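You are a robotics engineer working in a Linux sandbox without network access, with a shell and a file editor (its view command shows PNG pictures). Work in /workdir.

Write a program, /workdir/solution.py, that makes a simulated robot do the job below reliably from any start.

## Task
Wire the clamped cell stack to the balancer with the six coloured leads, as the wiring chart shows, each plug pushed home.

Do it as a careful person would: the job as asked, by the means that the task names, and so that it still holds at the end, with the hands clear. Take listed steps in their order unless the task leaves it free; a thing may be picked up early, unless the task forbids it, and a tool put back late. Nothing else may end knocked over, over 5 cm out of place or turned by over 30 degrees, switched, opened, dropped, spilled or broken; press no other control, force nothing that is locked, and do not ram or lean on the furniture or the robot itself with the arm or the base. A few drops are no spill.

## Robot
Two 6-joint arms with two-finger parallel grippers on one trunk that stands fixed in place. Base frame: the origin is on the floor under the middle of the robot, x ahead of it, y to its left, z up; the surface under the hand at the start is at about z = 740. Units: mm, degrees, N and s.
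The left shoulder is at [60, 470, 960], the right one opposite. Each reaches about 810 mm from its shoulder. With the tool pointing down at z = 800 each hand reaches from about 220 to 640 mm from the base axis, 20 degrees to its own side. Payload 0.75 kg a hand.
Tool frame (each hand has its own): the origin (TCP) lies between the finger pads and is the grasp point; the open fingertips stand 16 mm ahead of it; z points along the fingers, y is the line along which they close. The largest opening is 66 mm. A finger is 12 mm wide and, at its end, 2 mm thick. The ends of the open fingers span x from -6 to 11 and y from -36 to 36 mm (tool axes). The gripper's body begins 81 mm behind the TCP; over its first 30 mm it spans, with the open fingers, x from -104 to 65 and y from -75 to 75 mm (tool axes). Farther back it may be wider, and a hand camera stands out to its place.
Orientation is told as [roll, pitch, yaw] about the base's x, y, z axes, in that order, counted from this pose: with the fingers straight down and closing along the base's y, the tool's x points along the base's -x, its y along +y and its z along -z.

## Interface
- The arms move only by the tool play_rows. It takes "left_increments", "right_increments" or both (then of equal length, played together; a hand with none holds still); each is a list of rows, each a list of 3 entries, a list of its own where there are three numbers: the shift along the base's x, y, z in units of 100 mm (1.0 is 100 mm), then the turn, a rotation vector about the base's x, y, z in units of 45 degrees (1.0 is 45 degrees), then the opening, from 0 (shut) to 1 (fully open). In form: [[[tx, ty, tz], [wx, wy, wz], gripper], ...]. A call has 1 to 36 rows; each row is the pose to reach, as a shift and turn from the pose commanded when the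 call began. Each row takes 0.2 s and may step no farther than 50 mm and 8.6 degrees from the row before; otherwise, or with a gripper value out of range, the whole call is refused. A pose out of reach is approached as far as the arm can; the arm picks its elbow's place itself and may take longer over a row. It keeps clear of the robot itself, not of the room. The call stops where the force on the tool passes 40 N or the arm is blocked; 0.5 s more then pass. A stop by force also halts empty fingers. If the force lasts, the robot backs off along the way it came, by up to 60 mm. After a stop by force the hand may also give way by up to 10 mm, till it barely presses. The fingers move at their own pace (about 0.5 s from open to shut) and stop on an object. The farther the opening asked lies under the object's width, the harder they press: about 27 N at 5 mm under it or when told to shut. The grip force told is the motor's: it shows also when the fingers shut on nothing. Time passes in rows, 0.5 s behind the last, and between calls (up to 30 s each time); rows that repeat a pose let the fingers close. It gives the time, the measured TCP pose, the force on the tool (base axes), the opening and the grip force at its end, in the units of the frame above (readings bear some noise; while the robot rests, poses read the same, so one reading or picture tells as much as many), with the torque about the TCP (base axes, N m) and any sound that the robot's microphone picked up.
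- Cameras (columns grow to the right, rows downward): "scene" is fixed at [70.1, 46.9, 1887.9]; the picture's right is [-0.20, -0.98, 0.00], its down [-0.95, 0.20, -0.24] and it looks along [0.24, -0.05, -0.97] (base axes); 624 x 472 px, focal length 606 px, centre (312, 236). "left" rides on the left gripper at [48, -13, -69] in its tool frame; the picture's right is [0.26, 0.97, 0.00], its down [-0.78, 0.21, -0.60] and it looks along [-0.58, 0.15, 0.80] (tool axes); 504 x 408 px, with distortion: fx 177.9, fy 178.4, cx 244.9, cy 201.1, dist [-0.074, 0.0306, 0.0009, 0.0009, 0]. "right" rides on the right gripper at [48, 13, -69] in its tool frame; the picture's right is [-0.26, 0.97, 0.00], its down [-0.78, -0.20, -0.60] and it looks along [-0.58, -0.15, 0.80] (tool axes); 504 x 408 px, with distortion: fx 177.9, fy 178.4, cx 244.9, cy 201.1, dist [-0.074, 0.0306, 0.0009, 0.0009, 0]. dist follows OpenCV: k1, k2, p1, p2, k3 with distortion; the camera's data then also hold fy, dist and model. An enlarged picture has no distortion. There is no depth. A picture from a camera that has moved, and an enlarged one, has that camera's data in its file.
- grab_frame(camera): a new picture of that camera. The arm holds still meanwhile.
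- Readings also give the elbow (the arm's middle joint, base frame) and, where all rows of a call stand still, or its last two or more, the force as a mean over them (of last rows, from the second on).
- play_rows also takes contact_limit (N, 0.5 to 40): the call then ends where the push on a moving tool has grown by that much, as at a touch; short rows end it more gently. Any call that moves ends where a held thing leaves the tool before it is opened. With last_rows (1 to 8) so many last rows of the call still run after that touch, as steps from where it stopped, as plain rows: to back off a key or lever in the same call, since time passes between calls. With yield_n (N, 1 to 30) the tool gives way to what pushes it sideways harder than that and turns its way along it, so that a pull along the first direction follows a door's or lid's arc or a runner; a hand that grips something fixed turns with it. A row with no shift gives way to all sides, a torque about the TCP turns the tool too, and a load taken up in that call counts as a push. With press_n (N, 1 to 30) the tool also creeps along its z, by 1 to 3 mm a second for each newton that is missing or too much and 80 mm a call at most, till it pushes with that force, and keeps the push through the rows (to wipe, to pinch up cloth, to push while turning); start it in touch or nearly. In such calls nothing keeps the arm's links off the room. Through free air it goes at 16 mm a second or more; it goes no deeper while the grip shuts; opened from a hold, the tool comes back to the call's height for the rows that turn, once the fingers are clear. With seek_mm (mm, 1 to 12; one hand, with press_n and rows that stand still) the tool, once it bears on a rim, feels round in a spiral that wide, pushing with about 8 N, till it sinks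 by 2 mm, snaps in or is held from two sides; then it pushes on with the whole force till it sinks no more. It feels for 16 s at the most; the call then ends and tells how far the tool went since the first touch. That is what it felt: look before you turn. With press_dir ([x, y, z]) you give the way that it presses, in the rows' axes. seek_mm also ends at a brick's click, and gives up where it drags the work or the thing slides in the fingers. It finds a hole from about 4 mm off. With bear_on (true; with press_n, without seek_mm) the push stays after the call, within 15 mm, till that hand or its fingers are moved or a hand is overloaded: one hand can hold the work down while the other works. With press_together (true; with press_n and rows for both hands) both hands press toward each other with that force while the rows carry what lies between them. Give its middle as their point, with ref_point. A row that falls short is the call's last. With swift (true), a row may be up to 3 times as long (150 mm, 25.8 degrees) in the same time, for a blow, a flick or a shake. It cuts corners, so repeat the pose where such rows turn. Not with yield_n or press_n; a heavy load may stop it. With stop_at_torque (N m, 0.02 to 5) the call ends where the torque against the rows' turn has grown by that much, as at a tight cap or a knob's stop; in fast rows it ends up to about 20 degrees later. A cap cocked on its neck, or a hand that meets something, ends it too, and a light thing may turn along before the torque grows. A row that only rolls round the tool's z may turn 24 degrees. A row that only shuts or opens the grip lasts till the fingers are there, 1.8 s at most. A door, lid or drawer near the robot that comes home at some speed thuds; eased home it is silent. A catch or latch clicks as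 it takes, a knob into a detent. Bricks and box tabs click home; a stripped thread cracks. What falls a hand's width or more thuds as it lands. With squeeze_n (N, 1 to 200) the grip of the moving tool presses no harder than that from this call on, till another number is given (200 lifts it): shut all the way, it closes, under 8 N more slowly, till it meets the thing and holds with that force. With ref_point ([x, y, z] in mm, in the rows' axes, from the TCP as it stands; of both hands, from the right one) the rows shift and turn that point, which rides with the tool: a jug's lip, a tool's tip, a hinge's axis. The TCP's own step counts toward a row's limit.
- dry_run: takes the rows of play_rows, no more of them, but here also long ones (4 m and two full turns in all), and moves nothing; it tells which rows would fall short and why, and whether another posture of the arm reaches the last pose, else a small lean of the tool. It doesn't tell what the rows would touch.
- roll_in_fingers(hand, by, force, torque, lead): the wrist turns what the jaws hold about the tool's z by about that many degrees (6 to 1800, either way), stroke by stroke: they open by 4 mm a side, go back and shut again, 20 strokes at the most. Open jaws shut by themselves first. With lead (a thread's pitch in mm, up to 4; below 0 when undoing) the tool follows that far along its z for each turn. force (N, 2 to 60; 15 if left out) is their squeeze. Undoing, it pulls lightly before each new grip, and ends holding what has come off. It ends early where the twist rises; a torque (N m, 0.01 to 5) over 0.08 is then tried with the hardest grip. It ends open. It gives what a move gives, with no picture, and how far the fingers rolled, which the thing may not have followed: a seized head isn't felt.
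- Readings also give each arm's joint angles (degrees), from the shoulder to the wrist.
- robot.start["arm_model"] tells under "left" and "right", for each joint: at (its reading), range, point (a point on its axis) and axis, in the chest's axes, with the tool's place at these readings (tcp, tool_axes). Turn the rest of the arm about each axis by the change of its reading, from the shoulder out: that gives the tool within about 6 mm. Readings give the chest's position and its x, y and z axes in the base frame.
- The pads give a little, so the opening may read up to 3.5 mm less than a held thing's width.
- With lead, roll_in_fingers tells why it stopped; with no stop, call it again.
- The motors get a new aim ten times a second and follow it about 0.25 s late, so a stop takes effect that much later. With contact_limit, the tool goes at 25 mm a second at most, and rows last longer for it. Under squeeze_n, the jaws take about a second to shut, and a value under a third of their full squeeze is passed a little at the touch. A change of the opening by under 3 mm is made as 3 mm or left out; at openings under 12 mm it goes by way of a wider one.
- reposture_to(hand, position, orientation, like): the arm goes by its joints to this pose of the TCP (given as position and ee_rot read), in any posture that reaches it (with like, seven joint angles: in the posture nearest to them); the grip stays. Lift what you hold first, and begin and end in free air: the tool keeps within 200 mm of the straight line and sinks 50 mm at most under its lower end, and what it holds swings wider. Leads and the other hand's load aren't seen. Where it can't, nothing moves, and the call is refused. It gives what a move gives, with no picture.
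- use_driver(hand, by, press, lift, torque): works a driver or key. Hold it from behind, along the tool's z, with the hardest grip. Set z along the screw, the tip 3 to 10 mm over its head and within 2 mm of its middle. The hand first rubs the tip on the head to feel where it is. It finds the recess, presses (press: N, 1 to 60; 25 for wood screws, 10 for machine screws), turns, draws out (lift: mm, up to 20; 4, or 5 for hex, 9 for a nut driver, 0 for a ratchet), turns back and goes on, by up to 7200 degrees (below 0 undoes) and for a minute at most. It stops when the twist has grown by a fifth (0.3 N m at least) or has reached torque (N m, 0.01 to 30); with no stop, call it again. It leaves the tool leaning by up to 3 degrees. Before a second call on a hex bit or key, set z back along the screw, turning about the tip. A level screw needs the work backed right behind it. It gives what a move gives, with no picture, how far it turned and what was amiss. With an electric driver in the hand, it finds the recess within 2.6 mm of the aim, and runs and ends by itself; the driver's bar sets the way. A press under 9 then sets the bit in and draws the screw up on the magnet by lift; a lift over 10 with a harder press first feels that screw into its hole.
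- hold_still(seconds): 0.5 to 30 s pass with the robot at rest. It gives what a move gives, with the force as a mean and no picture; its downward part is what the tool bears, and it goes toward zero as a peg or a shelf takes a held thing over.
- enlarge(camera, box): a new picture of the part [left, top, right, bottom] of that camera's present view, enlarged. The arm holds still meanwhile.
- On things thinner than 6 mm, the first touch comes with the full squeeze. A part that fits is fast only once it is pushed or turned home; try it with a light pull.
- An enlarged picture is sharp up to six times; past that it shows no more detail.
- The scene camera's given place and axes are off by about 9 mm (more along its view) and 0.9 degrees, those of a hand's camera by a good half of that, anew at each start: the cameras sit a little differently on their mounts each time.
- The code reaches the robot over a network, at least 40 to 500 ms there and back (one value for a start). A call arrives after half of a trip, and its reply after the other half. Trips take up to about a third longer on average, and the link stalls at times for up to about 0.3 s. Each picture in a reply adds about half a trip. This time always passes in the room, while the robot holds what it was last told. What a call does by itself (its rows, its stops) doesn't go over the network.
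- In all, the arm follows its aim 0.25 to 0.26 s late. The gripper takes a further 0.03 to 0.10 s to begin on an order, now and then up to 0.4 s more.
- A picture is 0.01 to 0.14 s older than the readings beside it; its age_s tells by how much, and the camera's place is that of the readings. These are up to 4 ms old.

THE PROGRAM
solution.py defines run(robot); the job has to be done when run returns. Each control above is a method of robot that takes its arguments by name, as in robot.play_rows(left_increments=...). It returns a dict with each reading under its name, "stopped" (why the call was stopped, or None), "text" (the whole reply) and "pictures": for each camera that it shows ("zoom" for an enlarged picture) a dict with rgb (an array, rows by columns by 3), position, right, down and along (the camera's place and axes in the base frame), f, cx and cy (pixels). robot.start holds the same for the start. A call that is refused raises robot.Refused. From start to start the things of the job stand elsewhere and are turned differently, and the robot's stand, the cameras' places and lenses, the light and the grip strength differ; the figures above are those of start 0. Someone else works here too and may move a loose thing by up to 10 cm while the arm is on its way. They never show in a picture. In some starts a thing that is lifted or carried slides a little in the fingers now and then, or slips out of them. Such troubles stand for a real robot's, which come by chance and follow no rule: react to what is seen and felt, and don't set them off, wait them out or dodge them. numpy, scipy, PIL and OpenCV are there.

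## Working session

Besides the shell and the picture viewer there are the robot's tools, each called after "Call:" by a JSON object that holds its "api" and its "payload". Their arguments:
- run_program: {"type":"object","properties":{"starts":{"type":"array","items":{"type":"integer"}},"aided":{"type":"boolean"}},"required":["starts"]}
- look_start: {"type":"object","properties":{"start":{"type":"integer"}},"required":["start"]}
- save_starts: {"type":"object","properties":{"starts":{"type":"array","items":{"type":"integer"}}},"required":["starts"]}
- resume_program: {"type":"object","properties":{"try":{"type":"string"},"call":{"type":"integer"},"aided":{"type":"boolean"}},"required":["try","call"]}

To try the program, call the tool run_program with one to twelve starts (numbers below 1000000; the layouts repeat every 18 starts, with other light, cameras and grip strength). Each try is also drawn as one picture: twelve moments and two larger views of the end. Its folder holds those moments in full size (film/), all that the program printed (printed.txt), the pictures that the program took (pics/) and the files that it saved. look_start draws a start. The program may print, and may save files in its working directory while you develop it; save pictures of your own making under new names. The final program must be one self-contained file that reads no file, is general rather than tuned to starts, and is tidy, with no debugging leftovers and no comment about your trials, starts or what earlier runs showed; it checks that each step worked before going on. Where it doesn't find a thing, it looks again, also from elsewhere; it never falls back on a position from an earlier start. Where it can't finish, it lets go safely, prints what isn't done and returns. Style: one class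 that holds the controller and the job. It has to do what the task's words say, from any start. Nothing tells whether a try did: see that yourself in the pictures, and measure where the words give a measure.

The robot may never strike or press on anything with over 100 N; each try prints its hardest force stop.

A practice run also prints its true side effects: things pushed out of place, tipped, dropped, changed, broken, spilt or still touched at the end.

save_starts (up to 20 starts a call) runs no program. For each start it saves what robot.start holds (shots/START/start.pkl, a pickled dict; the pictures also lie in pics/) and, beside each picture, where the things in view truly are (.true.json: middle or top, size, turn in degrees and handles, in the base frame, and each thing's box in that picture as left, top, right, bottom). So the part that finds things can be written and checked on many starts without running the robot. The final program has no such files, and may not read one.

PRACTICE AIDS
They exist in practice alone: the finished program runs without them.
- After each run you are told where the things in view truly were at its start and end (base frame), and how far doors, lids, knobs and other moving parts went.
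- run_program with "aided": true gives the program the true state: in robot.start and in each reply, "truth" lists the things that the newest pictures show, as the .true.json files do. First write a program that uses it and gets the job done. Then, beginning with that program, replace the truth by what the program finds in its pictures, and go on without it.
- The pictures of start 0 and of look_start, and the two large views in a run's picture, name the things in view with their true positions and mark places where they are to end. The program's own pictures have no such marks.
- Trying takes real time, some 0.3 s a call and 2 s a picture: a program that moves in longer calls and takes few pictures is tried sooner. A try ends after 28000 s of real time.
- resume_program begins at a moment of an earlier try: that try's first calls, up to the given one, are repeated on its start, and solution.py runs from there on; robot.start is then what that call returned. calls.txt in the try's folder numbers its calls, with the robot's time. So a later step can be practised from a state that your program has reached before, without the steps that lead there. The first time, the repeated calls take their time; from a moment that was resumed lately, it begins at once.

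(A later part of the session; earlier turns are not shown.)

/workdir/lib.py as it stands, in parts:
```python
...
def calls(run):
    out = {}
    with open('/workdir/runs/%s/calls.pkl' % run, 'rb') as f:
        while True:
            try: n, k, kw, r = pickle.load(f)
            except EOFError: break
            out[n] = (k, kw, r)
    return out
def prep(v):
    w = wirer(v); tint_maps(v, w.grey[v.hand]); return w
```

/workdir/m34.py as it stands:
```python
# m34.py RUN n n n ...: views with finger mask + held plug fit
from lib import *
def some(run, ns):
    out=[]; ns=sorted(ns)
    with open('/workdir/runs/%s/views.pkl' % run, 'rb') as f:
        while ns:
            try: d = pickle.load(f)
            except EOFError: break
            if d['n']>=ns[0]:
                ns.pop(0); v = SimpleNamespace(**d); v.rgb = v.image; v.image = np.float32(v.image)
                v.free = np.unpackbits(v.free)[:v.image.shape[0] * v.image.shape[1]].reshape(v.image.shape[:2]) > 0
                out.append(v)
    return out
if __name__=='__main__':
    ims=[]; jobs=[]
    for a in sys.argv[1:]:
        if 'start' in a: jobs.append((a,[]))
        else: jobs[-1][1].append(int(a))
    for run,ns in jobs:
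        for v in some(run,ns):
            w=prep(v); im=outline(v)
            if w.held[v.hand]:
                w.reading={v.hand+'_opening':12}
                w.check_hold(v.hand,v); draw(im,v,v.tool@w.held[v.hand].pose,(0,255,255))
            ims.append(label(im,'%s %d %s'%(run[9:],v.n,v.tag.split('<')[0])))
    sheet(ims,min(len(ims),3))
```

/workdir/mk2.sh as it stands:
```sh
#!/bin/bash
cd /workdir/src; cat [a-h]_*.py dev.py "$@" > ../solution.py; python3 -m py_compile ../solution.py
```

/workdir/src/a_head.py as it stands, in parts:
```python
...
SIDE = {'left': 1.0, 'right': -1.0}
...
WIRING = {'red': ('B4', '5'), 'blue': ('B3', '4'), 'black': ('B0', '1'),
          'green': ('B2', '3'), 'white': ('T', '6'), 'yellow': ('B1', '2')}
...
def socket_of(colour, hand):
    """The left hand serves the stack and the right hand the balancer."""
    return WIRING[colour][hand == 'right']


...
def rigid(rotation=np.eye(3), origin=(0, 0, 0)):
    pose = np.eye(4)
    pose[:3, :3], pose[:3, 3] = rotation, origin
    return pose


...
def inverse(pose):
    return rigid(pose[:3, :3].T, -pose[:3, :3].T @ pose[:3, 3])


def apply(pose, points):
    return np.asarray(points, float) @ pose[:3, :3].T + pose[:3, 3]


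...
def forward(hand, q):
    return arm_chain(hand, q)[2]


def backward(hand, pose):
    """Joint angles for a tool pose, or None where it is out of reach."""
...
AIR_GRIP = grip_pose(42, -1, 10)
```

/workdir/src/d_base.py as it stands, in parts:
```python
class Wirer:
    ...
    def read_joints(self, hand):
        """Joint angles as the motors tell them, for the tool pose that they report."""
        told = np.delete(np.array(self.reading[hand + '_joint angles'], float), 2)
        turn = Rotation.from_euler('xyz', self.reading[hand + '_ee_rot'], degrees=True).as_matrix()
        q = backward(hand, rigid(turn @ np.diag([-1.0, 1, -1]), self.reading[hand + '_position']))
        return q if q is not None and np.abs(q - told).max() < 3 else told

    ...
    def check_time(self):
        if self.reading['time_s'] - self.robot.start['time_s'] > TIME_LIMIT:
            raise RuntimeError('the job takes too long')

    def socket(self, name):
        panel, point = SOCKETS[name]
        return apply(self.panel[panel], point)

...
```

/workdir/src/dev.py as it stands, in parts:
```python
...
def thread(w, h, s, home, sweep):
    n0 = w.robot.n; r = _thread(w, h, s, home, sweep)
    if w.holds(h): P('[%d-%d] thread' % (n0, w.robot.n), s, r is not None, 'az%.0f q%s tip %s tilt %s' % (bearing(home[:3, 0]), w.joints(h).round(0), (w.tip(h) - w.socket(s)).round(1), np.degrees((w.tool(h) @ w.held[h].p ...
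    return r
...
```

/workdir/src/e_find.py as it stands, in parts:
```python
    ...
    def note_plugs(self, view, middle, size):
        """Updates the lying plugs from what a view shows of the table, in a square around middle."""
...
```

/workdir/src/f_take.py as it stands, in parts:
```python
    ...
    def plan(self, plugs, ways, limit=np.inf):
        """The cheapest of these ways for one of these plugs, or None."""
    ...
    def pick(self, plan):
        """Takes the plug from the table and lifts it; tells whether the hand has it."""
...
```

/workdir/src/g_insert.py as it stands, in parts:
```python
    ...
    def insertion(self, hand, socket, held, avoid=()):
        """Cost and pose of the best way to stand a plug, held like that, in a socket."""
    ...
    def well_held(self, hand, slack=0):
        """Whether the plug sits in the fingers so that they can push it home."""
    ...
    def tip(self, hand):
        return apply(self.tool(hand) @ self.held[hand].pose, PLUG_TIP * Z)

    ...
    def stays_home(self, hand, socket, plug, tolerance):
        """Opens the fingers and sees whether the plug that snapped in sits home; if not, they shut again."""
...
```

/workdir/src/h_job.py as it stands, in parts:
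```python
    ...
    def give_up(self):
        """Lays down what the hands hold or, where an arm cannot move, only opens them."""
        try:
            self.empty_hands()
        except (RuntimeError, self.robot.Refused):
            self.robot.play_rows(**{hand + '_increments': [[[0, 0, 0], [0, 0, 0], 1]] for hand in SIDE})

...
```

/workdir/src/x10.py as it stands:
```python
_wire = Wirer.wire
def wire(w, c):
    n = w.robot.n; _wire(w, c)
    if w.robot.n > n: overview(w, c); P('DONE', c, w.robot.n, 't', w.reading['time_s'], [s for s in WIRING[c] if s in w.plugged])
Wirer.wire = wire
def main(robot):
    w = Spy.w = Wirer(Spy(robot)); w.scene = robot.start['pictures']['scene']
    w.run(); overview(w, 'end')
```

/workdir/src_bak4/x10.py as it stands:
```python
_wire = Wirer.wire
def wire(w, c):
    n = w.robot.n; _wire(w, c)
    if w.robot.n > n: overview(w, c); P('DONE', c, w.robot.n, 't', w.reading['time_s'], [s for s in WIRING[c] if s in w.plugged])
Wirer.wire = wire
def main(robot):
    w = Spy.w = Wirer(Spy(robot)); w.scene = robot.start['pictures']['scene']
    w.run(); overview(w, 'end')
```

View /workdir/tmp/a.png

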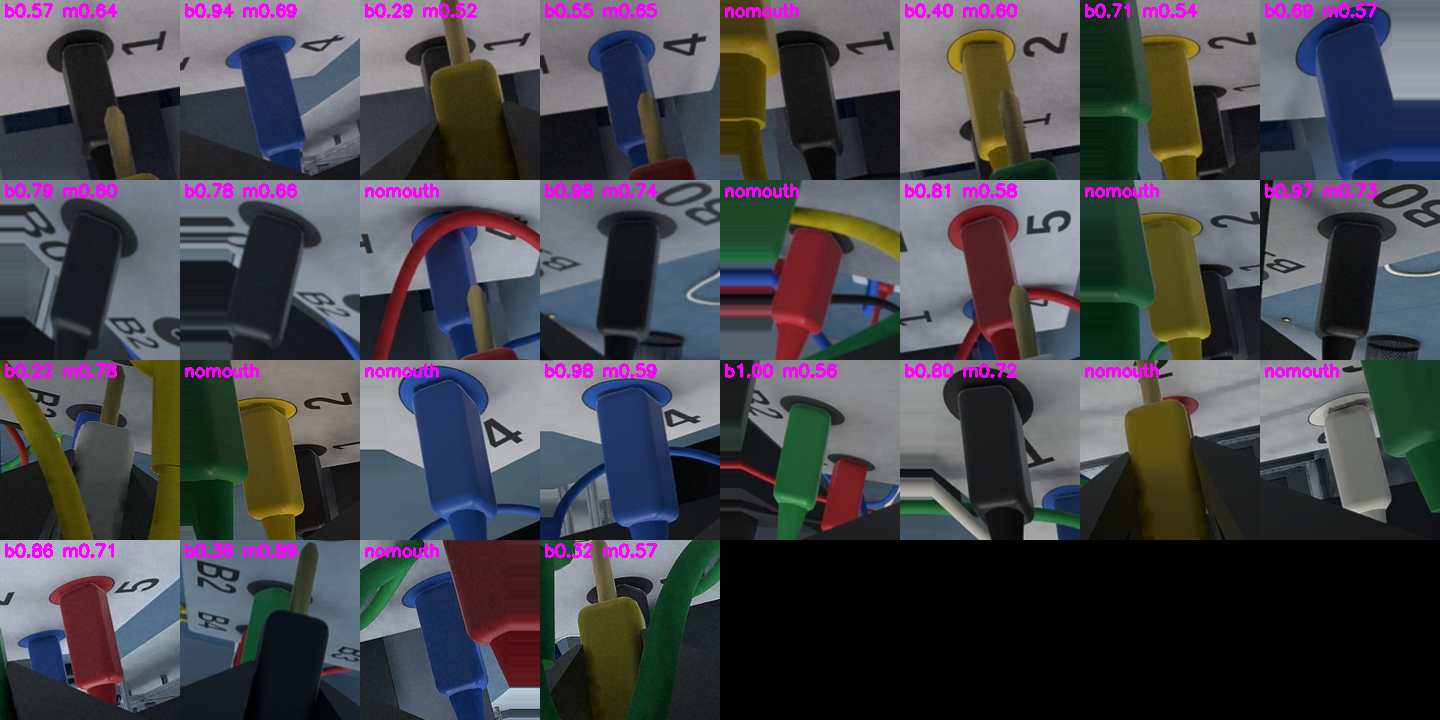

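```bash
cd /workdir; cat > m47.py <<'E'
from m34 import *
class Fake:
    Refused=ValueError
    def __init__(s,w,r): s.w=w; s.start={'time_s':0}; s.r=dict(r)
    def play_rows(s,**kw):
        for h in SIDE:
            rows=kw.get(h+'_increments')
            if rows:
                assert 1<=len(rows)<=36
                P=np.array([[0,0,0]]+[r[0] for r in rows])*100; T=np.array([[0,0,0]]+[r[1] for r in rows])*45
                assert np.linalg.norm(np.diff(P,axis=0),axis=1).max()<=50 and np.linalg.norm(np.diff(T,axis=0),axis=1).max()<=8.6
                pose=forward(h,s.w.read_joints(h)); pose=rigid(Rotation.from_rotvec(T[-1],degrees=True).as_matrix()@pose[:3,:3],pose[:3,3]+P[-1])
                q=backward(h,pose); s.r=dict(s.r); s.r[h+'_position']=list(pose[:3,3]); s.r[h+'_ee_rot']=list(Rotation.from_matrix(pose[:3,:3]@np.diag([-1.,1,-1])).as_euler('xyz',degrees=True)); s.r[h+'_joint angles']=list(np.insert(q,2,0)); s.r[h+'_opening']=max(rows[-1][2]*66,12 if s.w.held[h] else 0)
        s.r['text']='snap' if kw.get('press_n',0)>14 else ''; s.r['stopped']=None
        return s.r
C=calls('039_start106'); v=some('039_start106',[356])[0]; w=prep(v); w.reading=C[355][2]; w.robot=Fake(w,w.reading)
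w.misjudged={(h,c):np.zeros(3) for h in SIDE for c in WIRING}; w.misses=[]
w.note_plugs(v,w.lying['red'][0].pose[:3,3],130); print(len(w.lying['red']))
ways=w.ways('red'); p=w.plan(w.lying['red'],ways); print(p.cost,p.hand,p.opening,apply(p.grip,[(-2,0,17.5),(7.5,0,17.5)]))
print(w.pick(p), w.lying['red'], w.opening)
# insertion with ideal vision
v=some('039_start106',[120])[0]; w=prep(v); C=calls('039_start106'); n=max(k for k in C if k<=v.n and C[k][0]=='play_rows'); w.reading=C[n][2]; w.robot=Fake(w,w.reading); print(w.held.keys(), [bool(x) for x in w.held.values()], w.plugged.keys())
w.sight_socket=lambda h,s,g: w.socket(s); w.check_hold=lambda h,v=None: True; w.look=lambda *a: None; w.seat_gap=lambda *a: 3.0
for h in SIDE:
    w.held[h]=SimpleNamespace(colour='blue',pose=inverse(AIR_GRIP)); w.robot.r[h+'_opening']=12; w.reading[h+'_opening']=12; w.opening[h]=0
    s=socket_of('blue',h); home=w.insertion(h,s,w.held[h].pose)[1]
    print(h, w.well_held(h), w.thread(h,s,home,True), w.tip(h)-w.socket(s), w.stays_home(h,s,None,1.5))
w.robot.r['time_s']=10; w.check_time(); w.give_up(); print('ok', w.held)
E
python3 m47.py; python3 -m pyflakes --version 2>/dev/null; ./mk2.sh x10.py
```

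```text
2
72.15681966152546 right 9 [[-4.33  0.   21.5 ]
 [-4.5   0.   31.  ]]
False [] {'left': 22, 'right': 56}
dict_keys(['left', 'right']) [False, True] dict_keys(['B3'])
left True None [-0.14  0.13 -1.5 ] False
right True None [-0.12 -0.11 -1.52] False
ok {'left': None, 'right': None}
```

Call:
{"api": "run_program", "payload": {"starts": [113,114,115,116,117,118,119,120,121,122,123,124], "aided": false}}

```text
start 113: the program ran to its end; ended at 1697 s after 903 calls; force stops 0; side effects: none; picture: runs/040_start113/film.png
truly, at the start (base frame, mm): green lead middle [563.0, 314.0, 743.0]; green plug middle [415.0, 337.0, 746.0], turned -93.0 degrees; green plug middle [427.0, 293.0, 746.0], turned -91.0 degrees; white lead middle [438.0, 279.0, 743.0]; white plug middle [294.0, 271.0, 746.0], turned -75.0 degrees; white plug middle [305.0, 229.0, 746.0], turned -75.0 degrees; black lead middle [555.0, 221.0, 743.0]; black plug middle [417.0, 215.0, 746.0], turned -74.0 degrees; black plug middle [415.0, 169.0, 746.0], turned -72.0 degrees; blue lead middle [519.0, -265.0, 744.0]; blue plug middle [372.0, -267.0, 746.0], turned -58.0 degrees; blue plug middle [395.0, -305.0, 746.0], turned -59.0 degrees; red lead middle [416.0, -310.0, 743.0]; red plug middle [272.0, -323.0, 746.0], turned -76.0 degrees; red plug middle [282.0, -366.0, 746.0], turned -76.0 degrees; yellow lead middle [550.0, -450.0, 743.0]
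truly, at the end (base frame, mm): green lead middle [385.0, -101.0, 881.0]; green plug middle [357.0, 35.0, 876.0], turned -77.0 degrees; green plug middle [407.0, -210.0, 799.0], turned -29.0 degrees; white lead middle [353.0, -102.0, 882.0]; white plug middle [417.0, 35.0, 876.0], turned 150.0 degrees; white plug middle [357.0, -210.0, 799.0], turned -161.0 degrees; black lead middle [317.0, -25.0, 846.0]; black plug middle [357.0, 85.0, 876.0], turned 32.0 degrees; black plug middle [407.0, -120.0, 799.0], turned -141.0 degrees; blue lead middle [321.0, -32.0, 862.0]; blue plug middle [417.0, -15.0, 876.0], turned -94.0 degrees; blue plug middle [357.0, -120.0, 799.0], turned 75.0 degrees; red lead middle [323.0, -55.0, 826.0]; red plug middle [357.0, -15.0, 876.0], turned 2.0 degrees; red plug middle [357.0, -165.0, 799.0], turned 76.0 degrees; yellow lead middle [338.0, -41.0, 882.0]
All six leads are wired as the chart shows and were seen to sit home.

start 114: the program ran to its end; ended at 2031 s after 1150 calls; force stops 0; side effects: wi black lead a on the floor; wi black lead b on the floor; picture: runs/040_start114/film.png
truly, at the start (base frame, mm): green lead middle [496.0, 331.0, 743.0]; green plug middle [352.0, 336.0, 746.0], turned -83.0 degrees; green plug middle [357.0, 293.0, 746.0], turned -83.0 degrees; white lead middle [612.0, 216.0, 743.0]; white plug middle [469.0, 234.0, 746.0], turned -89.0 degrees; white plug middle [470.0, 190.0, 746.0], turned -89.0 degrees; black lead middle [494.0, 100.0, 743.0]; black plug middle [360.0, 122.0, 746.0], turned -106.0 degrees; black plug middle [348.0, 80.0, 746.0], turned -106.0 degrees; blue lead middle [488.0, -321.0, 744.0]; blue plug middle [366.0, -265.0, 746.0], turned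 -62.0 degrees; blue plug middle [386.0, -304.0, 746.0], turned -64.0 degrees; red lead middle [514.0, -357.0, 743.0]; red plug middle [369.0, -360.0, 746.0], turned -80.0 degrees; red plug middle [377.0, -404.0, 746.0], turned -80.0 degrees; yellow lead middle [555.0, -478.0, 743.0]
truly, at the end (base frame, mm): green lead middle [544.0, -116.0, 847.0]; green plug middle [507.0, -260.0, 799.0], turned -85.0 degrees; green plug middle [457.0, -15.0, 876.0], turned -177.0 degrees; white lead middle [416.0, -127.0, 886.0]; white plug middle [517.0, -15.0, 876.0], turned 28.0 degrees; white plug middle [457.0, -260.0, 799.0], turned -90.0 degrees; black lead middle [307.0, -462.0, 4.0]; black plug middle [195.0, -292.0, 12.0], turned 82.0 degrees; black plug middle [489.0, -591.0, 8.0], turned -105.0 degrees; blue lead middle [540.0, -110.0, 844.0]; blue plug middle [457.0, -170.0, 799.0], turned 93.0 degrees; blue plug middle [517.0, -65.0, 876.0], turned 29.0 degrees; red lead middle [381.0, -123.0, 848.0]; red plug middle [457.0, -65.0, 876.0], turned -73.0 degrees; red plug middle [457.0, -215.0, 799.0], turned 17.0 degrees; yellow lead middle [562.0, -93.0, 875.0]
Not done: B0, 1

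start 115: the program ran to its end; ended at 1422 s after 753 calls; force stops 0; side effects: none; picture: runs/040_start115/film.png
truly, at the start (base frame, mm): green lead middle [536.0, 266.0, 743.0]; green plug middle [397.0, 303.0, 746.0], turned -97.0 degrees; green plug middle [390.0, 259.0, 746.0], turned -93.0 degrees; white lead middle [550.0, 211.0, 744.0]; white plug middle [401.0, 199.0, 746.0], turned -83.0 degrees; white plug middle [421.0, 157.0, 746.0], turned -74.0 degrees; black lead middle [516.0, 78.0, 743.0]; black plug middle [376.0, 112.0, 746.0], turned -95.0 degrees; black plug middle [372.0, 69.0, 746.0], turned -95.0 degrees; blue lead middle [501.0, -371.0, 743.0]; blue plug middle [356.0, -376.0, 746.0], turned -79.0 degrees; blue plug middle [364.0, -419.0, 746.0], turned -79.0 degrees; red lead middle [396.0, -481.0, 743.0]; red plug middle [261.0, -439.0, 746.0], turned -105.0 degrees; red plug middle [249.0, -481.0, 746.0], turned -105.0 degrees; yellow lead middle [574.0, -565.0, 743.0]
truly, at the end (base frame, mm): green lead middle [417.0, -166.0, 859.0]; green plug middle [407.0, -310.0, 799.0], turned -31.0 degrees; green plug middle [357.0, -65.0, 876.0], turned -114.0 degrees; white lead middle [319.0, -192.0, 875.0]; white plug middle [417.0, -65.0, 876.0], turned 92.0 degrees; white plug middle [357.0, -310.0, 799.0], turned -75.0 degrees; black lead middle [322.0, -142.0, 842.0]; black plug middle [357.0, -15.0, 876.0], turned 67.0 degrees; black plug middle [407.0, -220.0, 799.0], turned -119.0 degrees; blue lead middle [325.0, -157.0, 854.0]; blue plug middle [417.0, -115.0, 876.0], turned -70.0 degrees; blue plug middle [357.0, -220.0, 799.0], turned 76.0 degrees; red lead middle [327.0, -158.0, 826.0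]; red plug middle [357.0, -115.0, 876.0], turned 53.0 degrees; red plug middle [357.0, -265.0, 799.0], turned 75.0 degrees; yellow lead middle [350.0, -152.0, 880.0]
All six leads are wired as the chart shows and were seen to sit home.

start 116: the program ran to its end; ended at 2352 s after 1171 calls; force stops 4, the hardest at 40 N; side effects: none; picture: runs/040_start116/film.png
truly, at the start (base frame, mm): green lead middle [541.0, 384.0, 743.0]; green plug middle [397.0, 382.0, 746.0], turned -80.0 degrees; green plug middle [404.0, 339.0, 746.0], turned -80.0 degrees; white lead middle [536.0, 297.0, 743.0]; white plug middle [393.0, 278.0, 746.0], turned -74.0 degrees; white plug middle [405.0, 236.0, 746.0], turned -74.0 degrees; black lead middle [460.0, 155.0, 743.0]; black plug middle [337.0, 163.0, 746.0], turned -112.0 degrees; black plug middle [321.0, 122.0, 746.0], turned -112.0 degrees; blue lead middle [438.0, -282.0, 743.0]; blue plug middle [295.0, -262.0, 746.0], turned -89.0 degrees; blue plug middle [295.0, -306.0, 746.0], turned -89.0 degrees; red lead middle [460.0, -365.0, 743.0]; red plug middle [315.0, -355.0, 746.0], turned -85.0 degrees; red plug middle [319.0, -399.0, 746.0], turned -85.0 degrees; yellow lead middle [545.0, -458.0, 743.0]
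truly, at the end (base frame, mm): green lead middle [405.0, -89.0, 845.0]; green plug middle [407.0, 35.0, 877.0], turned -98.0 degrees; green plug middle [457.0, -210.0, 799.0], turned -69.0 degrees; white lead middle [433.0, -50.0, 904.0]; white plug middle [467.0, 35.0, 878.0], turned 153.0 degrees; white plug middle [407.0, -210.0, 799.0], turned -163.0 degrees; black lead middle [369.0, 8.0, 859.0]; black plug middle [407.0, 85.0, 877.0], turned -19.0 degrees; black plug middle [457.0, -120.0, 800.0], turned -74.0 degrees; blue lead middle [452.0, 176.0, 846.0]; blue plug middle [378.0, 372.0, 749.0], turned -115.0 degrees; red lead middle [363.0, -59.0, 814.0]; red plug middle [407.0, -15.0, 876.0], turned -92.0 degrees; red plug middle [407.0, -165.0, 799.0], turned 39.0 degrees; yellow lead middle [387.0, -52.0, 865.0]; yellow plug middle [457.0, -165.0, 799.0], turned -119.0 degrees
Stopped: the job takes too long
Not done: B3, 4

start 117: the program ran to its end; ended at 1224 s after 705 calls; force stops 0; side effects: none; picture: runs/040_start117/film.png
truly, at the start (base frame, mm): green lead middle [556.0, 398.0, 744.0]; green plug middle [417.0, 361.0, 746.0], turned -64.0 degrees; green plug middle [434.0, 321.0, 746.0], turned -67.0 degrees; white lead middle [478.0, 342.0, 743.0]; white plug middle [339.0, 290.0, 746.0], turned -61.0 degrees; white plug middle [367.0, 255.0, 746.0], turned -64.0 degrees; black lead middle [460.0, 212.0, 743.0]; black plug middle [316.0, 195.0, 746.0], turned -74.0 degrees; black plug middle [328.0, 152.0, 746.0], turned -74.0 degrees; blue lead middle [443.0, -288.0, 743.0]; blue plug middle [297.0, -275.0, 746.0], turned -82.0 degrees; blue plug middle [303.0, -319.0, 746.0], turned -82.0 degrees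; red lead middle [459.0, -402.0, 743.0]; red plug middle [320.0, -362.0, 746.0], turned -97.0 degrees; red plug middle [314.0, -406.0, 746.0], turned -97.0 degrees; yellow lead middle [619.0, -555.0, 743.0]
truly, at the end (base frame, mm): green lead middle [437.0, -98.0, 887.0]; green plug middle [407.0, 35.0, 876.0], turned -79.0 degrees; green plug middle [457.0, -210.0, 799.0], turned -82.0 degrees; white lead middle [408.0, -81.0, 872.0]; white plug middle [467.0, 35.0, 876.0], turned 165.0 degrees; white plug middle [407.0, -210.0, 799.0], turned -71.0 degrees; black lead middle [388.0, -39.0, 875.0]; black plug middle [407.0, 85.0, 876.0], turned 134.0 degrees; black plug middle [457.0, -120.0, 799.0], turned -64.0 degrees; blue lead middle [389.0, -74.0, 846.0]; blue plug middle [467.0, -15.0, 876.0], turned -83.0 degrees; blue plug middle [407.0, -120.0, 799.0], turned -90.0 degrees; red lead middle [376.0, -55.0, 825.0]; red plug middle [407.0, -15.0, 876.0], turned -99.0 degrees; red plug middle [407.0, -165.0, 799.0], turned 34.0 degrees; yellow lead middle [398.0, -24.0, 886.0]
All six leads are wired as the chart shows and were seen to sit home.

start 118: the program ran to its end; ended at 1393 s after 747 calls; force stops 0; side effects: none; picture: runs/040_start118/film.png
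truly, at the start (base frame, mm): green lead middle [522.0, 295.0, 743.0]; green plug middle [377.0, 290.0, 746.0], turned -79.0 degrees; green plug middle [385.0, 247.0, 746.0], turned -79.0 degrees; white lead middle [509.0, 141.0, 743.0]; white plug middle [368.0, 172.0, 746.0], turned -93.0 degrees; white plug middle [365.0, 128.0, 746.0], turned -93.0 degrees; black lead middle [491.0, 62.0, 743.0]; black plug middle [347.0, 53.0, 746.0], turned -78.0 degrees; black plug middle [356.0, 10.0, 746.0], turned -78.0 degrees; blue lead middle [597.0, -445.0, 743.0]; blue plug middle [473.0, -371.0, 746.0], turned -112.0 degrees; blue plug middle [456.0, -412.0, 746.0], turned -112.0 degrees; red lead middle [492.0, -445.0, 743.0]; red plug middle [361.0, -391.0, 746.0], turned -105.0 degrees; red plug middle [350.0, -434.0, 746.0], turned -105.0 degrees; yellow lead middle [498.0, -572.0, 743.0]
truly, at the end (base frame, mm): green lead middle [470.0, -185.0, 846.0]; green plug middle [457.0, -65.0, 876.0], turned -115.0 degrees; green plug middle [507.0, -310.0, 800.0], turned -124.0 degrees; white lead middle [469.0, -182.0, 853.0]; white plug middle [517.0, -65.0, 876.0], turned -179.0 degrees; white plug middle [457.0, -310.0, 799.0], turned -89.0 degrees; black lead middle [469.0, -146.0, 854.0]; black plug middle [457.0, -15.0, 876.0], turned 161.0 degrees; black plug middle [507.0, -220.0, 800.0], turned 178.0 degrees; blue lead middle [535.0, -219.0, 843.0]; blue plug middle [457.0, -220.0, 799.0], turned -102.0 degrees; blue plug middle [517.0, -115.0, 876.0], turned -50.0 degrees; red lead middle [497.0, -171.0, 833.0]; red plug middle [457.0, -265.0, 799.0], turned 42.0 degrees; red plug middle [457.0, -115.0, 876.0], turned -58.0 degrees; yellow lead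 middle [458.0, -126.0, 875.0]
All six leads are wired as the chart shows and were seen to sit home.

start 119: the program ran to its end; ended at 1904 s after 1001 calls; force stops 0; side effects: none; picture: runs/040_start119/film.png
truly, at the start (base frame, mm): green lead middle [532.0, 338.0, 743.0]; green plug middle [402.0, 401.0, 746.0], turned -107.0 degrees; green plug middle [389.0, 359.0, 746.0], turned -107.0 degrees; white lead middle [445.0, 195.0, 743.0]; white plug middle [324.0, 274.0, 746.0], turned -114.0 degrees; white plug middle [306.0, 234.0, 746.0], turned -114.0 degrees; black lead middle [463.0, 147.0, 748.0]; black plug middle [327.0, 175.0, 746.0], turned -103.0 degrees; black plug middle [317.0, 132.0, 746.0], turned -103.0 degrees; blue lead middle [540.0, -286.0, 744.0]; blue plug middle [390.0, -276.0, 746.0], turned -90.0 degrees; blue plug middle [404.0, -313.0, 746.0], turned -90.0 degrees; red lead middle [457.0, -317.0, 743.0]; red plug middle [311.0, -315.0, 746.0], turned -81.0 degrees; red plug middle [319.0, -359.0, 746.0], turned -84.0 degrees; yellow lead middle [619.0, -438.0, 743.0]
truly, at the end (base frame, mm): green lead middle [490.0, -88.0, 852.0]; green plug middle [407.0, 35.0, 876.0], turned -75.0 degrees; green plug middle [457.0, -210.0, 799.0], turned -64.0 degrees; white lead middle [410.0, -98.0, 888.0]; white plug middle [467.0, 35.0, 877.0], turned 141.0 degrees; white plug middle [407.0, -210.0, 799.0], turned -166.0 degrees; black lead middle [356.0, -19.0, 859.0]; black plug middle [407.0, 85.0, 876.0], turned -17.0 degrees; black plug middle [457.0, -120.0, 799.0], turned -70.0 degrees; blue lead middle [460.0, -95.0, 841.0]; blue plug middle [407.0, -120.0, 799.0], turned 92.0 degrees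; blue plug middle [467.0, -15.0, 876.0], turned -82.0 degrees; red lead middle [356.0, -65.0, 828.0]; red plug middle [407.0, -15.0, 876.0], turned -93.0 degrees; red plug middle [407.0, -165.0, 799.0], turned 30.0 degrees; yellow lead middle [390.0, -35.0, 880.0]
All six leads are wired as the chart shows and were seen to sit home.

start 120: the program ran to its end; ended at 2346 s after 1215 calls; force stops 0; side effects: none; picture: runs/040_start120/film.png
truly, at the start (base frame, mm): green lead middle [523.0, 362.0, 743.0]; green plug middle [387.0, 410.0, 746.0], turned -99.0 degrees; green plug middle [378.0, 366.0, 746.0], turned -102.0 degrees; white lead middle [595.0, 352.0, 745.0]; white plug middle [456.0, 310.0, 747.0], turned -64.0 degrees; white plug middle [475.0, 272.0, 747.0], turned -62.0 degrees; black lead middle [407.0, 195.0, 743.0]; black plug middle [296.0, 147.0, 746.0], turned -85.0 degrees; black plug middle [300.0, 103.0, 746.0], turned -85.0 degrees; blue lead middle [490.0, -253.0, 743.0]; blue plug middle [352.0, -224.0, 746.0], turned -102.0 degrees; blue plug middle [343.0, -267.0, 746.0], turned -102.0 degrees; red lead middle [569.0, -303.0, 743.0]; red plug middle [425.0, -288.0, 746.0], turned -87.0 degrees; red plug middle [427.0, -331.0, 746.0], turned -87.0 degrees; yellow lead middle [588.0, -484.0, 743.0]
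truly, at the end (base frame, mm): green lead middle [488.0, -18.0, 845.0]; green plug middle [407.0, 85.0, 876.0], turned -77.0 degrees; green plug middle [457.0, -160.0, 800.0], turned -90.0 degrees; white lead middle [377.0, -6.0, 864.0]; white plug middle [467.0, 85.0, 876.0], turned 166.0 degrees; white plug middle [407.0, -160.0, 799.0], turned 104.0 degrees; black lead middle [372.0, 36.0, 858.0]; black plug middle [457.0, -70.0, 799.0], turned -60.0 degrees; black plug middle [407.0, 135.0, 876.0], turned -46.0 degrees; blue lead middle [430.0, -64.0, 838.0]; blue plug middle [467.0, 35.0, 876.0], turned -6.0 degrees; blue plug middle [407.0, -70.0, 799.0], turned -86.0 degrees; red lead middle [404.0, -36.0, 845.0]; red plug middle [407.0, 35.0, 876.0], turned 15.0 degrees; red plug middle [407.0, -115.0, 799.0], turned 13.0 degrees; yellow lead middle [439.0, 332.0, 745.0]
Stopped: the job takes too long
Not done: B1, 2

start 121: the program ran to its end; ended at 1484 s after 775 calls; force stops 0; side effects: none; picture: runs/040_start121/film.png
truly, at the start (base frame, mm): green lead middle [600.0, 270.0, 745.0]; green plug middle [493.0, 368.0, 747.0], turned -122.0 degrees; green plug middle [469.0, 330.0, 746.0], turned -122.0 degrees; white lead middle [519.0, 290.0, 744.0]; white plug middle [375.0, 295.0, 746.0], turned -83.0 degrees; white plug middle [380.0, 252.0, 746.0], turned -83.0 degrees; black lead middle [552.0, 209.0, 743.0]; black plug middle [410.0, 192.0, 746.0], turned -76.0 degrees; black plug middle [420.0, 149.0, 746.0], turned -74.0 degrees; blue lead middle [485.0, -223.0, 777.0]; blue plug middle [365.0, -250.0, 746.0], turned -75.0 degrees; blue plug middle [377.0, -293.0, 746.0], turned -75.0 degrees; red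 lead middle [490.0, -307.0, 743.0]; red plug middle [354.0, -355.0, 746.0], turned -62.0 degrees; red plug middle [375.0, -394.0, 746.0], turned -62.0 degrees; yellow lead middle [636.0, -566.0, 743.0]
truly, at the end (base frame, mm): green lead middle [538.0, -66.0, 841.0]; green plug middle [457.0, 35.0, 876.0], turned 3.0 degrees; green plug middle [507.0, -210.0, 799.0], turned 0.0 degrees; white lead middle [554.0, -88.0, 864.0]; white plug middle [517.0, 35.0, 876.0], turned -13.0 degrees; white plug middle [457.0, -210.0, 799.0], turned -5.0 degrees; black lead middle [449.0, -48.0, 868.0]; black plug middle [457.0, 85.0, 876.0], turned 164.0 degrees; black plug middle [507.0, -120.0, 799.0], turned -81.0 degrees; blue lead middle [501.0, -97.0, 847.0]; blue plug middle [457.0, -120.0, 799.0], turned 95.0 degrees; blue plug middle [517.0, -15.0, 876.0], turned -157.0 degrees; red lead middle [372.0, -85.0, 867.0]; red plug middle [457.0, -15.0, 876.0], turned -87.0 degrees; red plug middle [457.0, -165.0, 799.0], turned 28.0 degrees; yellow lead middle [464.0, -39.0, 890.0]
All six leads are wired as the chart shows and were seen to sit home.

start 122: the program ran to its end; ended at 1313 s after 773 calls; force stops 0; side effects: none; picture: runs/040_start122/film.png
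truly, at the start (base frame, mm): green lead middle [488.0, 316.0, 743.0]; green plug middle [344.0, 332.0, 746.0], turned -88.0 degrees; green plug middle [346.0, 289.0, 746.0], turned -88.0 degrees; white lead middle [639.0, 216.0, 743.0]; white plug middle [504.0, 208.0, 746.0], turned -94.0 degrees; white plug middle [501.0, 164.0, 746.0], turned -94.0 degrees; black lead middle [500.0, 147.0, 743.0]; black plug middle [361.0, 177.0, 746.0], turned -64.0 degrees; black plug middle [380.0, 137.0, 746.0], turned -64.0 degrees; blue lead middle [435.0, -344.0, 745.0]; blue plug middle [313.0, -264.0, 746.0], turned -111.0 degrees; blue plug middle [297.0, -305.0, 746.0], turned -111.0 degrees; red lead middle [449.0, -372.0, 743.0]; red plug middle [306.0, -346.0, 746.0], turned -92.0 degrees; red plug middle [305.0, -390.0, 746.0], turned -92.0 degrees; yellow lead middle [474.0, -484.0, 743.0]
truly, at the end (base frame, mm): green lead middle [432.0, -155.0, 882.0]; green plug middle [407.0, -15.0, 876.0], turned -106.0 degrees; green plug middle [457.0, -260.0, 799.0], turned -46.0 degrees; white lead middle [400.0, -155.0, 884.0]; white plug middle [467.0, -15.0, 876.0], turned 168.0 degrees; white plug middle [407.0, -260.0, 799.0], turned -173.0 degrees; black lead middle [375.0, -77.0, 834.0]; black plug middle [407.0, 35.0, 876.0], turned 105.0 degrees; black plug middle [457.0, -170.0, 799.0], turned -157.0 degrees; blue lead middle [382.0, -65.0, 846.0]; blue plug middle [467.0, -65.0, 876.0], turned -77.0 degrees; blue plug middle [407.0, -170.0, 799.0], turned 77.0 degrees; red lead middle [372.0, -99.0, 829.0]; red plug middle [407.0, -65.0, 876.0], turned -85.0 degrees; red plug middle [407.0, -215.0, 799.0], turned 61.0 degrees; yellow lead middle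 [406.0, -103.0, 891.0]
All six leads are wired as the chart shows and were seen to sit home.

start 123: the program ran to its end; ended at 1807 s after 855 calls; force stops 2, the hardest at 40 N; side effects: none; picture: runs/040_start123/film.png
truly, at the start (base frame, mm): green lead middle [560.0, 185.0, 743.0]; green plug middle [439.0, 265.0, 746.0], turned -115.0 degrees; green plug middle [421.0, 225.0, 746.0], turned -115.0 degrees; white lead middle [457.0, 213.0, 747.0]; white plug middle [315.0, 204.0, 746.0], turned -78.0 degrees; white plug middle [324.0, 161.0, 746.0], turned -78.0 degrees; black lead middle [369.0, -141.0, 767.0]; black plug middle [315.0, -25.0, 746.0], turned -100.0 degrees; black plug middle [307.0, -69.0, 746.0], turned -100.0 degrees; blue lead middle [449.0, -378.0, 743.0]; blue plug middle [303.0, -357.0, 746.0], turned -83.0 degrees; blue plug middle [309.0, -401.0, 746.0], turned -83.0 degrees; red lead middle [467.0, -481.0, 743.0]; red plug middle [327.0, -446.0, 746.0], turned -95.0 degrees; red plug middle [323.0, -490.0, 746.0], turned -95.0 degrees; yellow lead middle [489.0, -623.0, 743.0]
truly, at the end (base frame, mm): green lead middle [412.0, -209.0, 865.0]; green plug middle [457.0, -310.0, 799.0], turned 61.0 degrees; green plug middle [407.0, -65.0, 876.0], turned -20.0 degrees; white lead middle [498.0, -180.0, 854.0]; white plug middle [407.0, -310.0, 799.0], turned -164.0 degrees; white plug middle [467.0, -65.0, 876.0], turned -179.0 degrees; black lead middle [364.0, -112.0, 850.0]; black plug middle [407.0, -15.0, 876.0], turned 174.0 degrees; black plug middle [457.0, -220.0, 800.0], turned 134.0 degrees; blue lead middle [371.0, -123.0, 864.0]; blue plug middle [467.0, -115.0, 876.0],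 turned -58.0 degrees; blue plug middle [407.0, -220.0, 799.0], turned 76.0 degrees; red lead middle [359.0, -179.0, 817.0]; red plug middle [407.0, -115.0, 876.0], turned -83.0 degrees; red plug middle [407.0, -265.0, 799.0], turned 75.0 degrees; yellow lead middle [397.0, -140.0, 921.0]
All six leads are wired as the chart shows and were seen to sit home.

start 124: the program ran to its end; ended at 1481 s after 820 calls; force stops 0; side effects: none; picture: runs/040_start124/film.png
truly, at the start (base frame, mm): green lead middle [578.0, 214.0, 744.0]; green plug middle [447.0, 276.0, 746.0], turned -106.0 degrees; green plug middle [437.0, 237.0, 747.0], turned -106.0 degrees; white lead middle [495.0, 206.0, 746.0]; white plug middle [351.0, 198.0, 746.0], turned -80.0 degrees; white plug middle [356.0, 173.0, 746.0], turned -82.0 degrees; black lead middle [475.0, 157.0, 743.0]; black plug middle [342.0, 100.0, 746.0], turned -61.0 degrees; black plug middle [366.0, 64.0, 746.0], turned -60.0 degrees; blue lead middle [481.0, -430.0, 743.0]; blue plug middle [367.0, -363.0, 746.0], turned -96.0 degrees; blue plug middle [330.0, -398.0, 746.0], turned -114.0 degrees; red lead middle [515.0, -434.0, 745.0]; red plug middle [381.0, -470.0, 747.0], turned -64.0 degrees; red plug middle [379.0, -490.0, 746.0], turned -73.0 degrees; yellow lead middle [518.0, -653.0, 743.0]
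truly, at the end (base frame, mm): green lead middle [398.0, -222.0, 856.0]; green plug middle [407.0, -65.0, 876.0], turned 155.0 degrees; green plug middle [457.0, -310.0, 799.0], turned -138.0 degrees; white lead middle [381.0, -170.0, 876.0]; white plug middle [407.0, -310.0, 800.0], turned -14.0 degrees; white plug middle [467.0, -65.0, 876.0], turned -75.0 degrees; black lead middle [390.0, -136.0, 875.0]; black plug middle [407.0, -15.0, 876.0], turned 164.0 degrees; black plug middle [457.0, -220.0, 799.0], turned -73.0 degrees; blue lead middle [371.0, -115.0, 859.0]; blue plug middle [467.0, -115.0, 876.0], turned -58.0 degrees; blue plug middle [407.0, -220.0, 799.0], turned 75.0 degrees; red lead middle [350.0, -174.0, 825.0]; red plug middle [407.0, -115.0, 876.0], turned -81.0 degrees; red plug middle [407.0, -265.0, 799.0], turned 75.0 degrees; yellow lead middle [393.0, -129.0, 885.0]
All six leads are wired as the chart shows and were seen to sit home.
```

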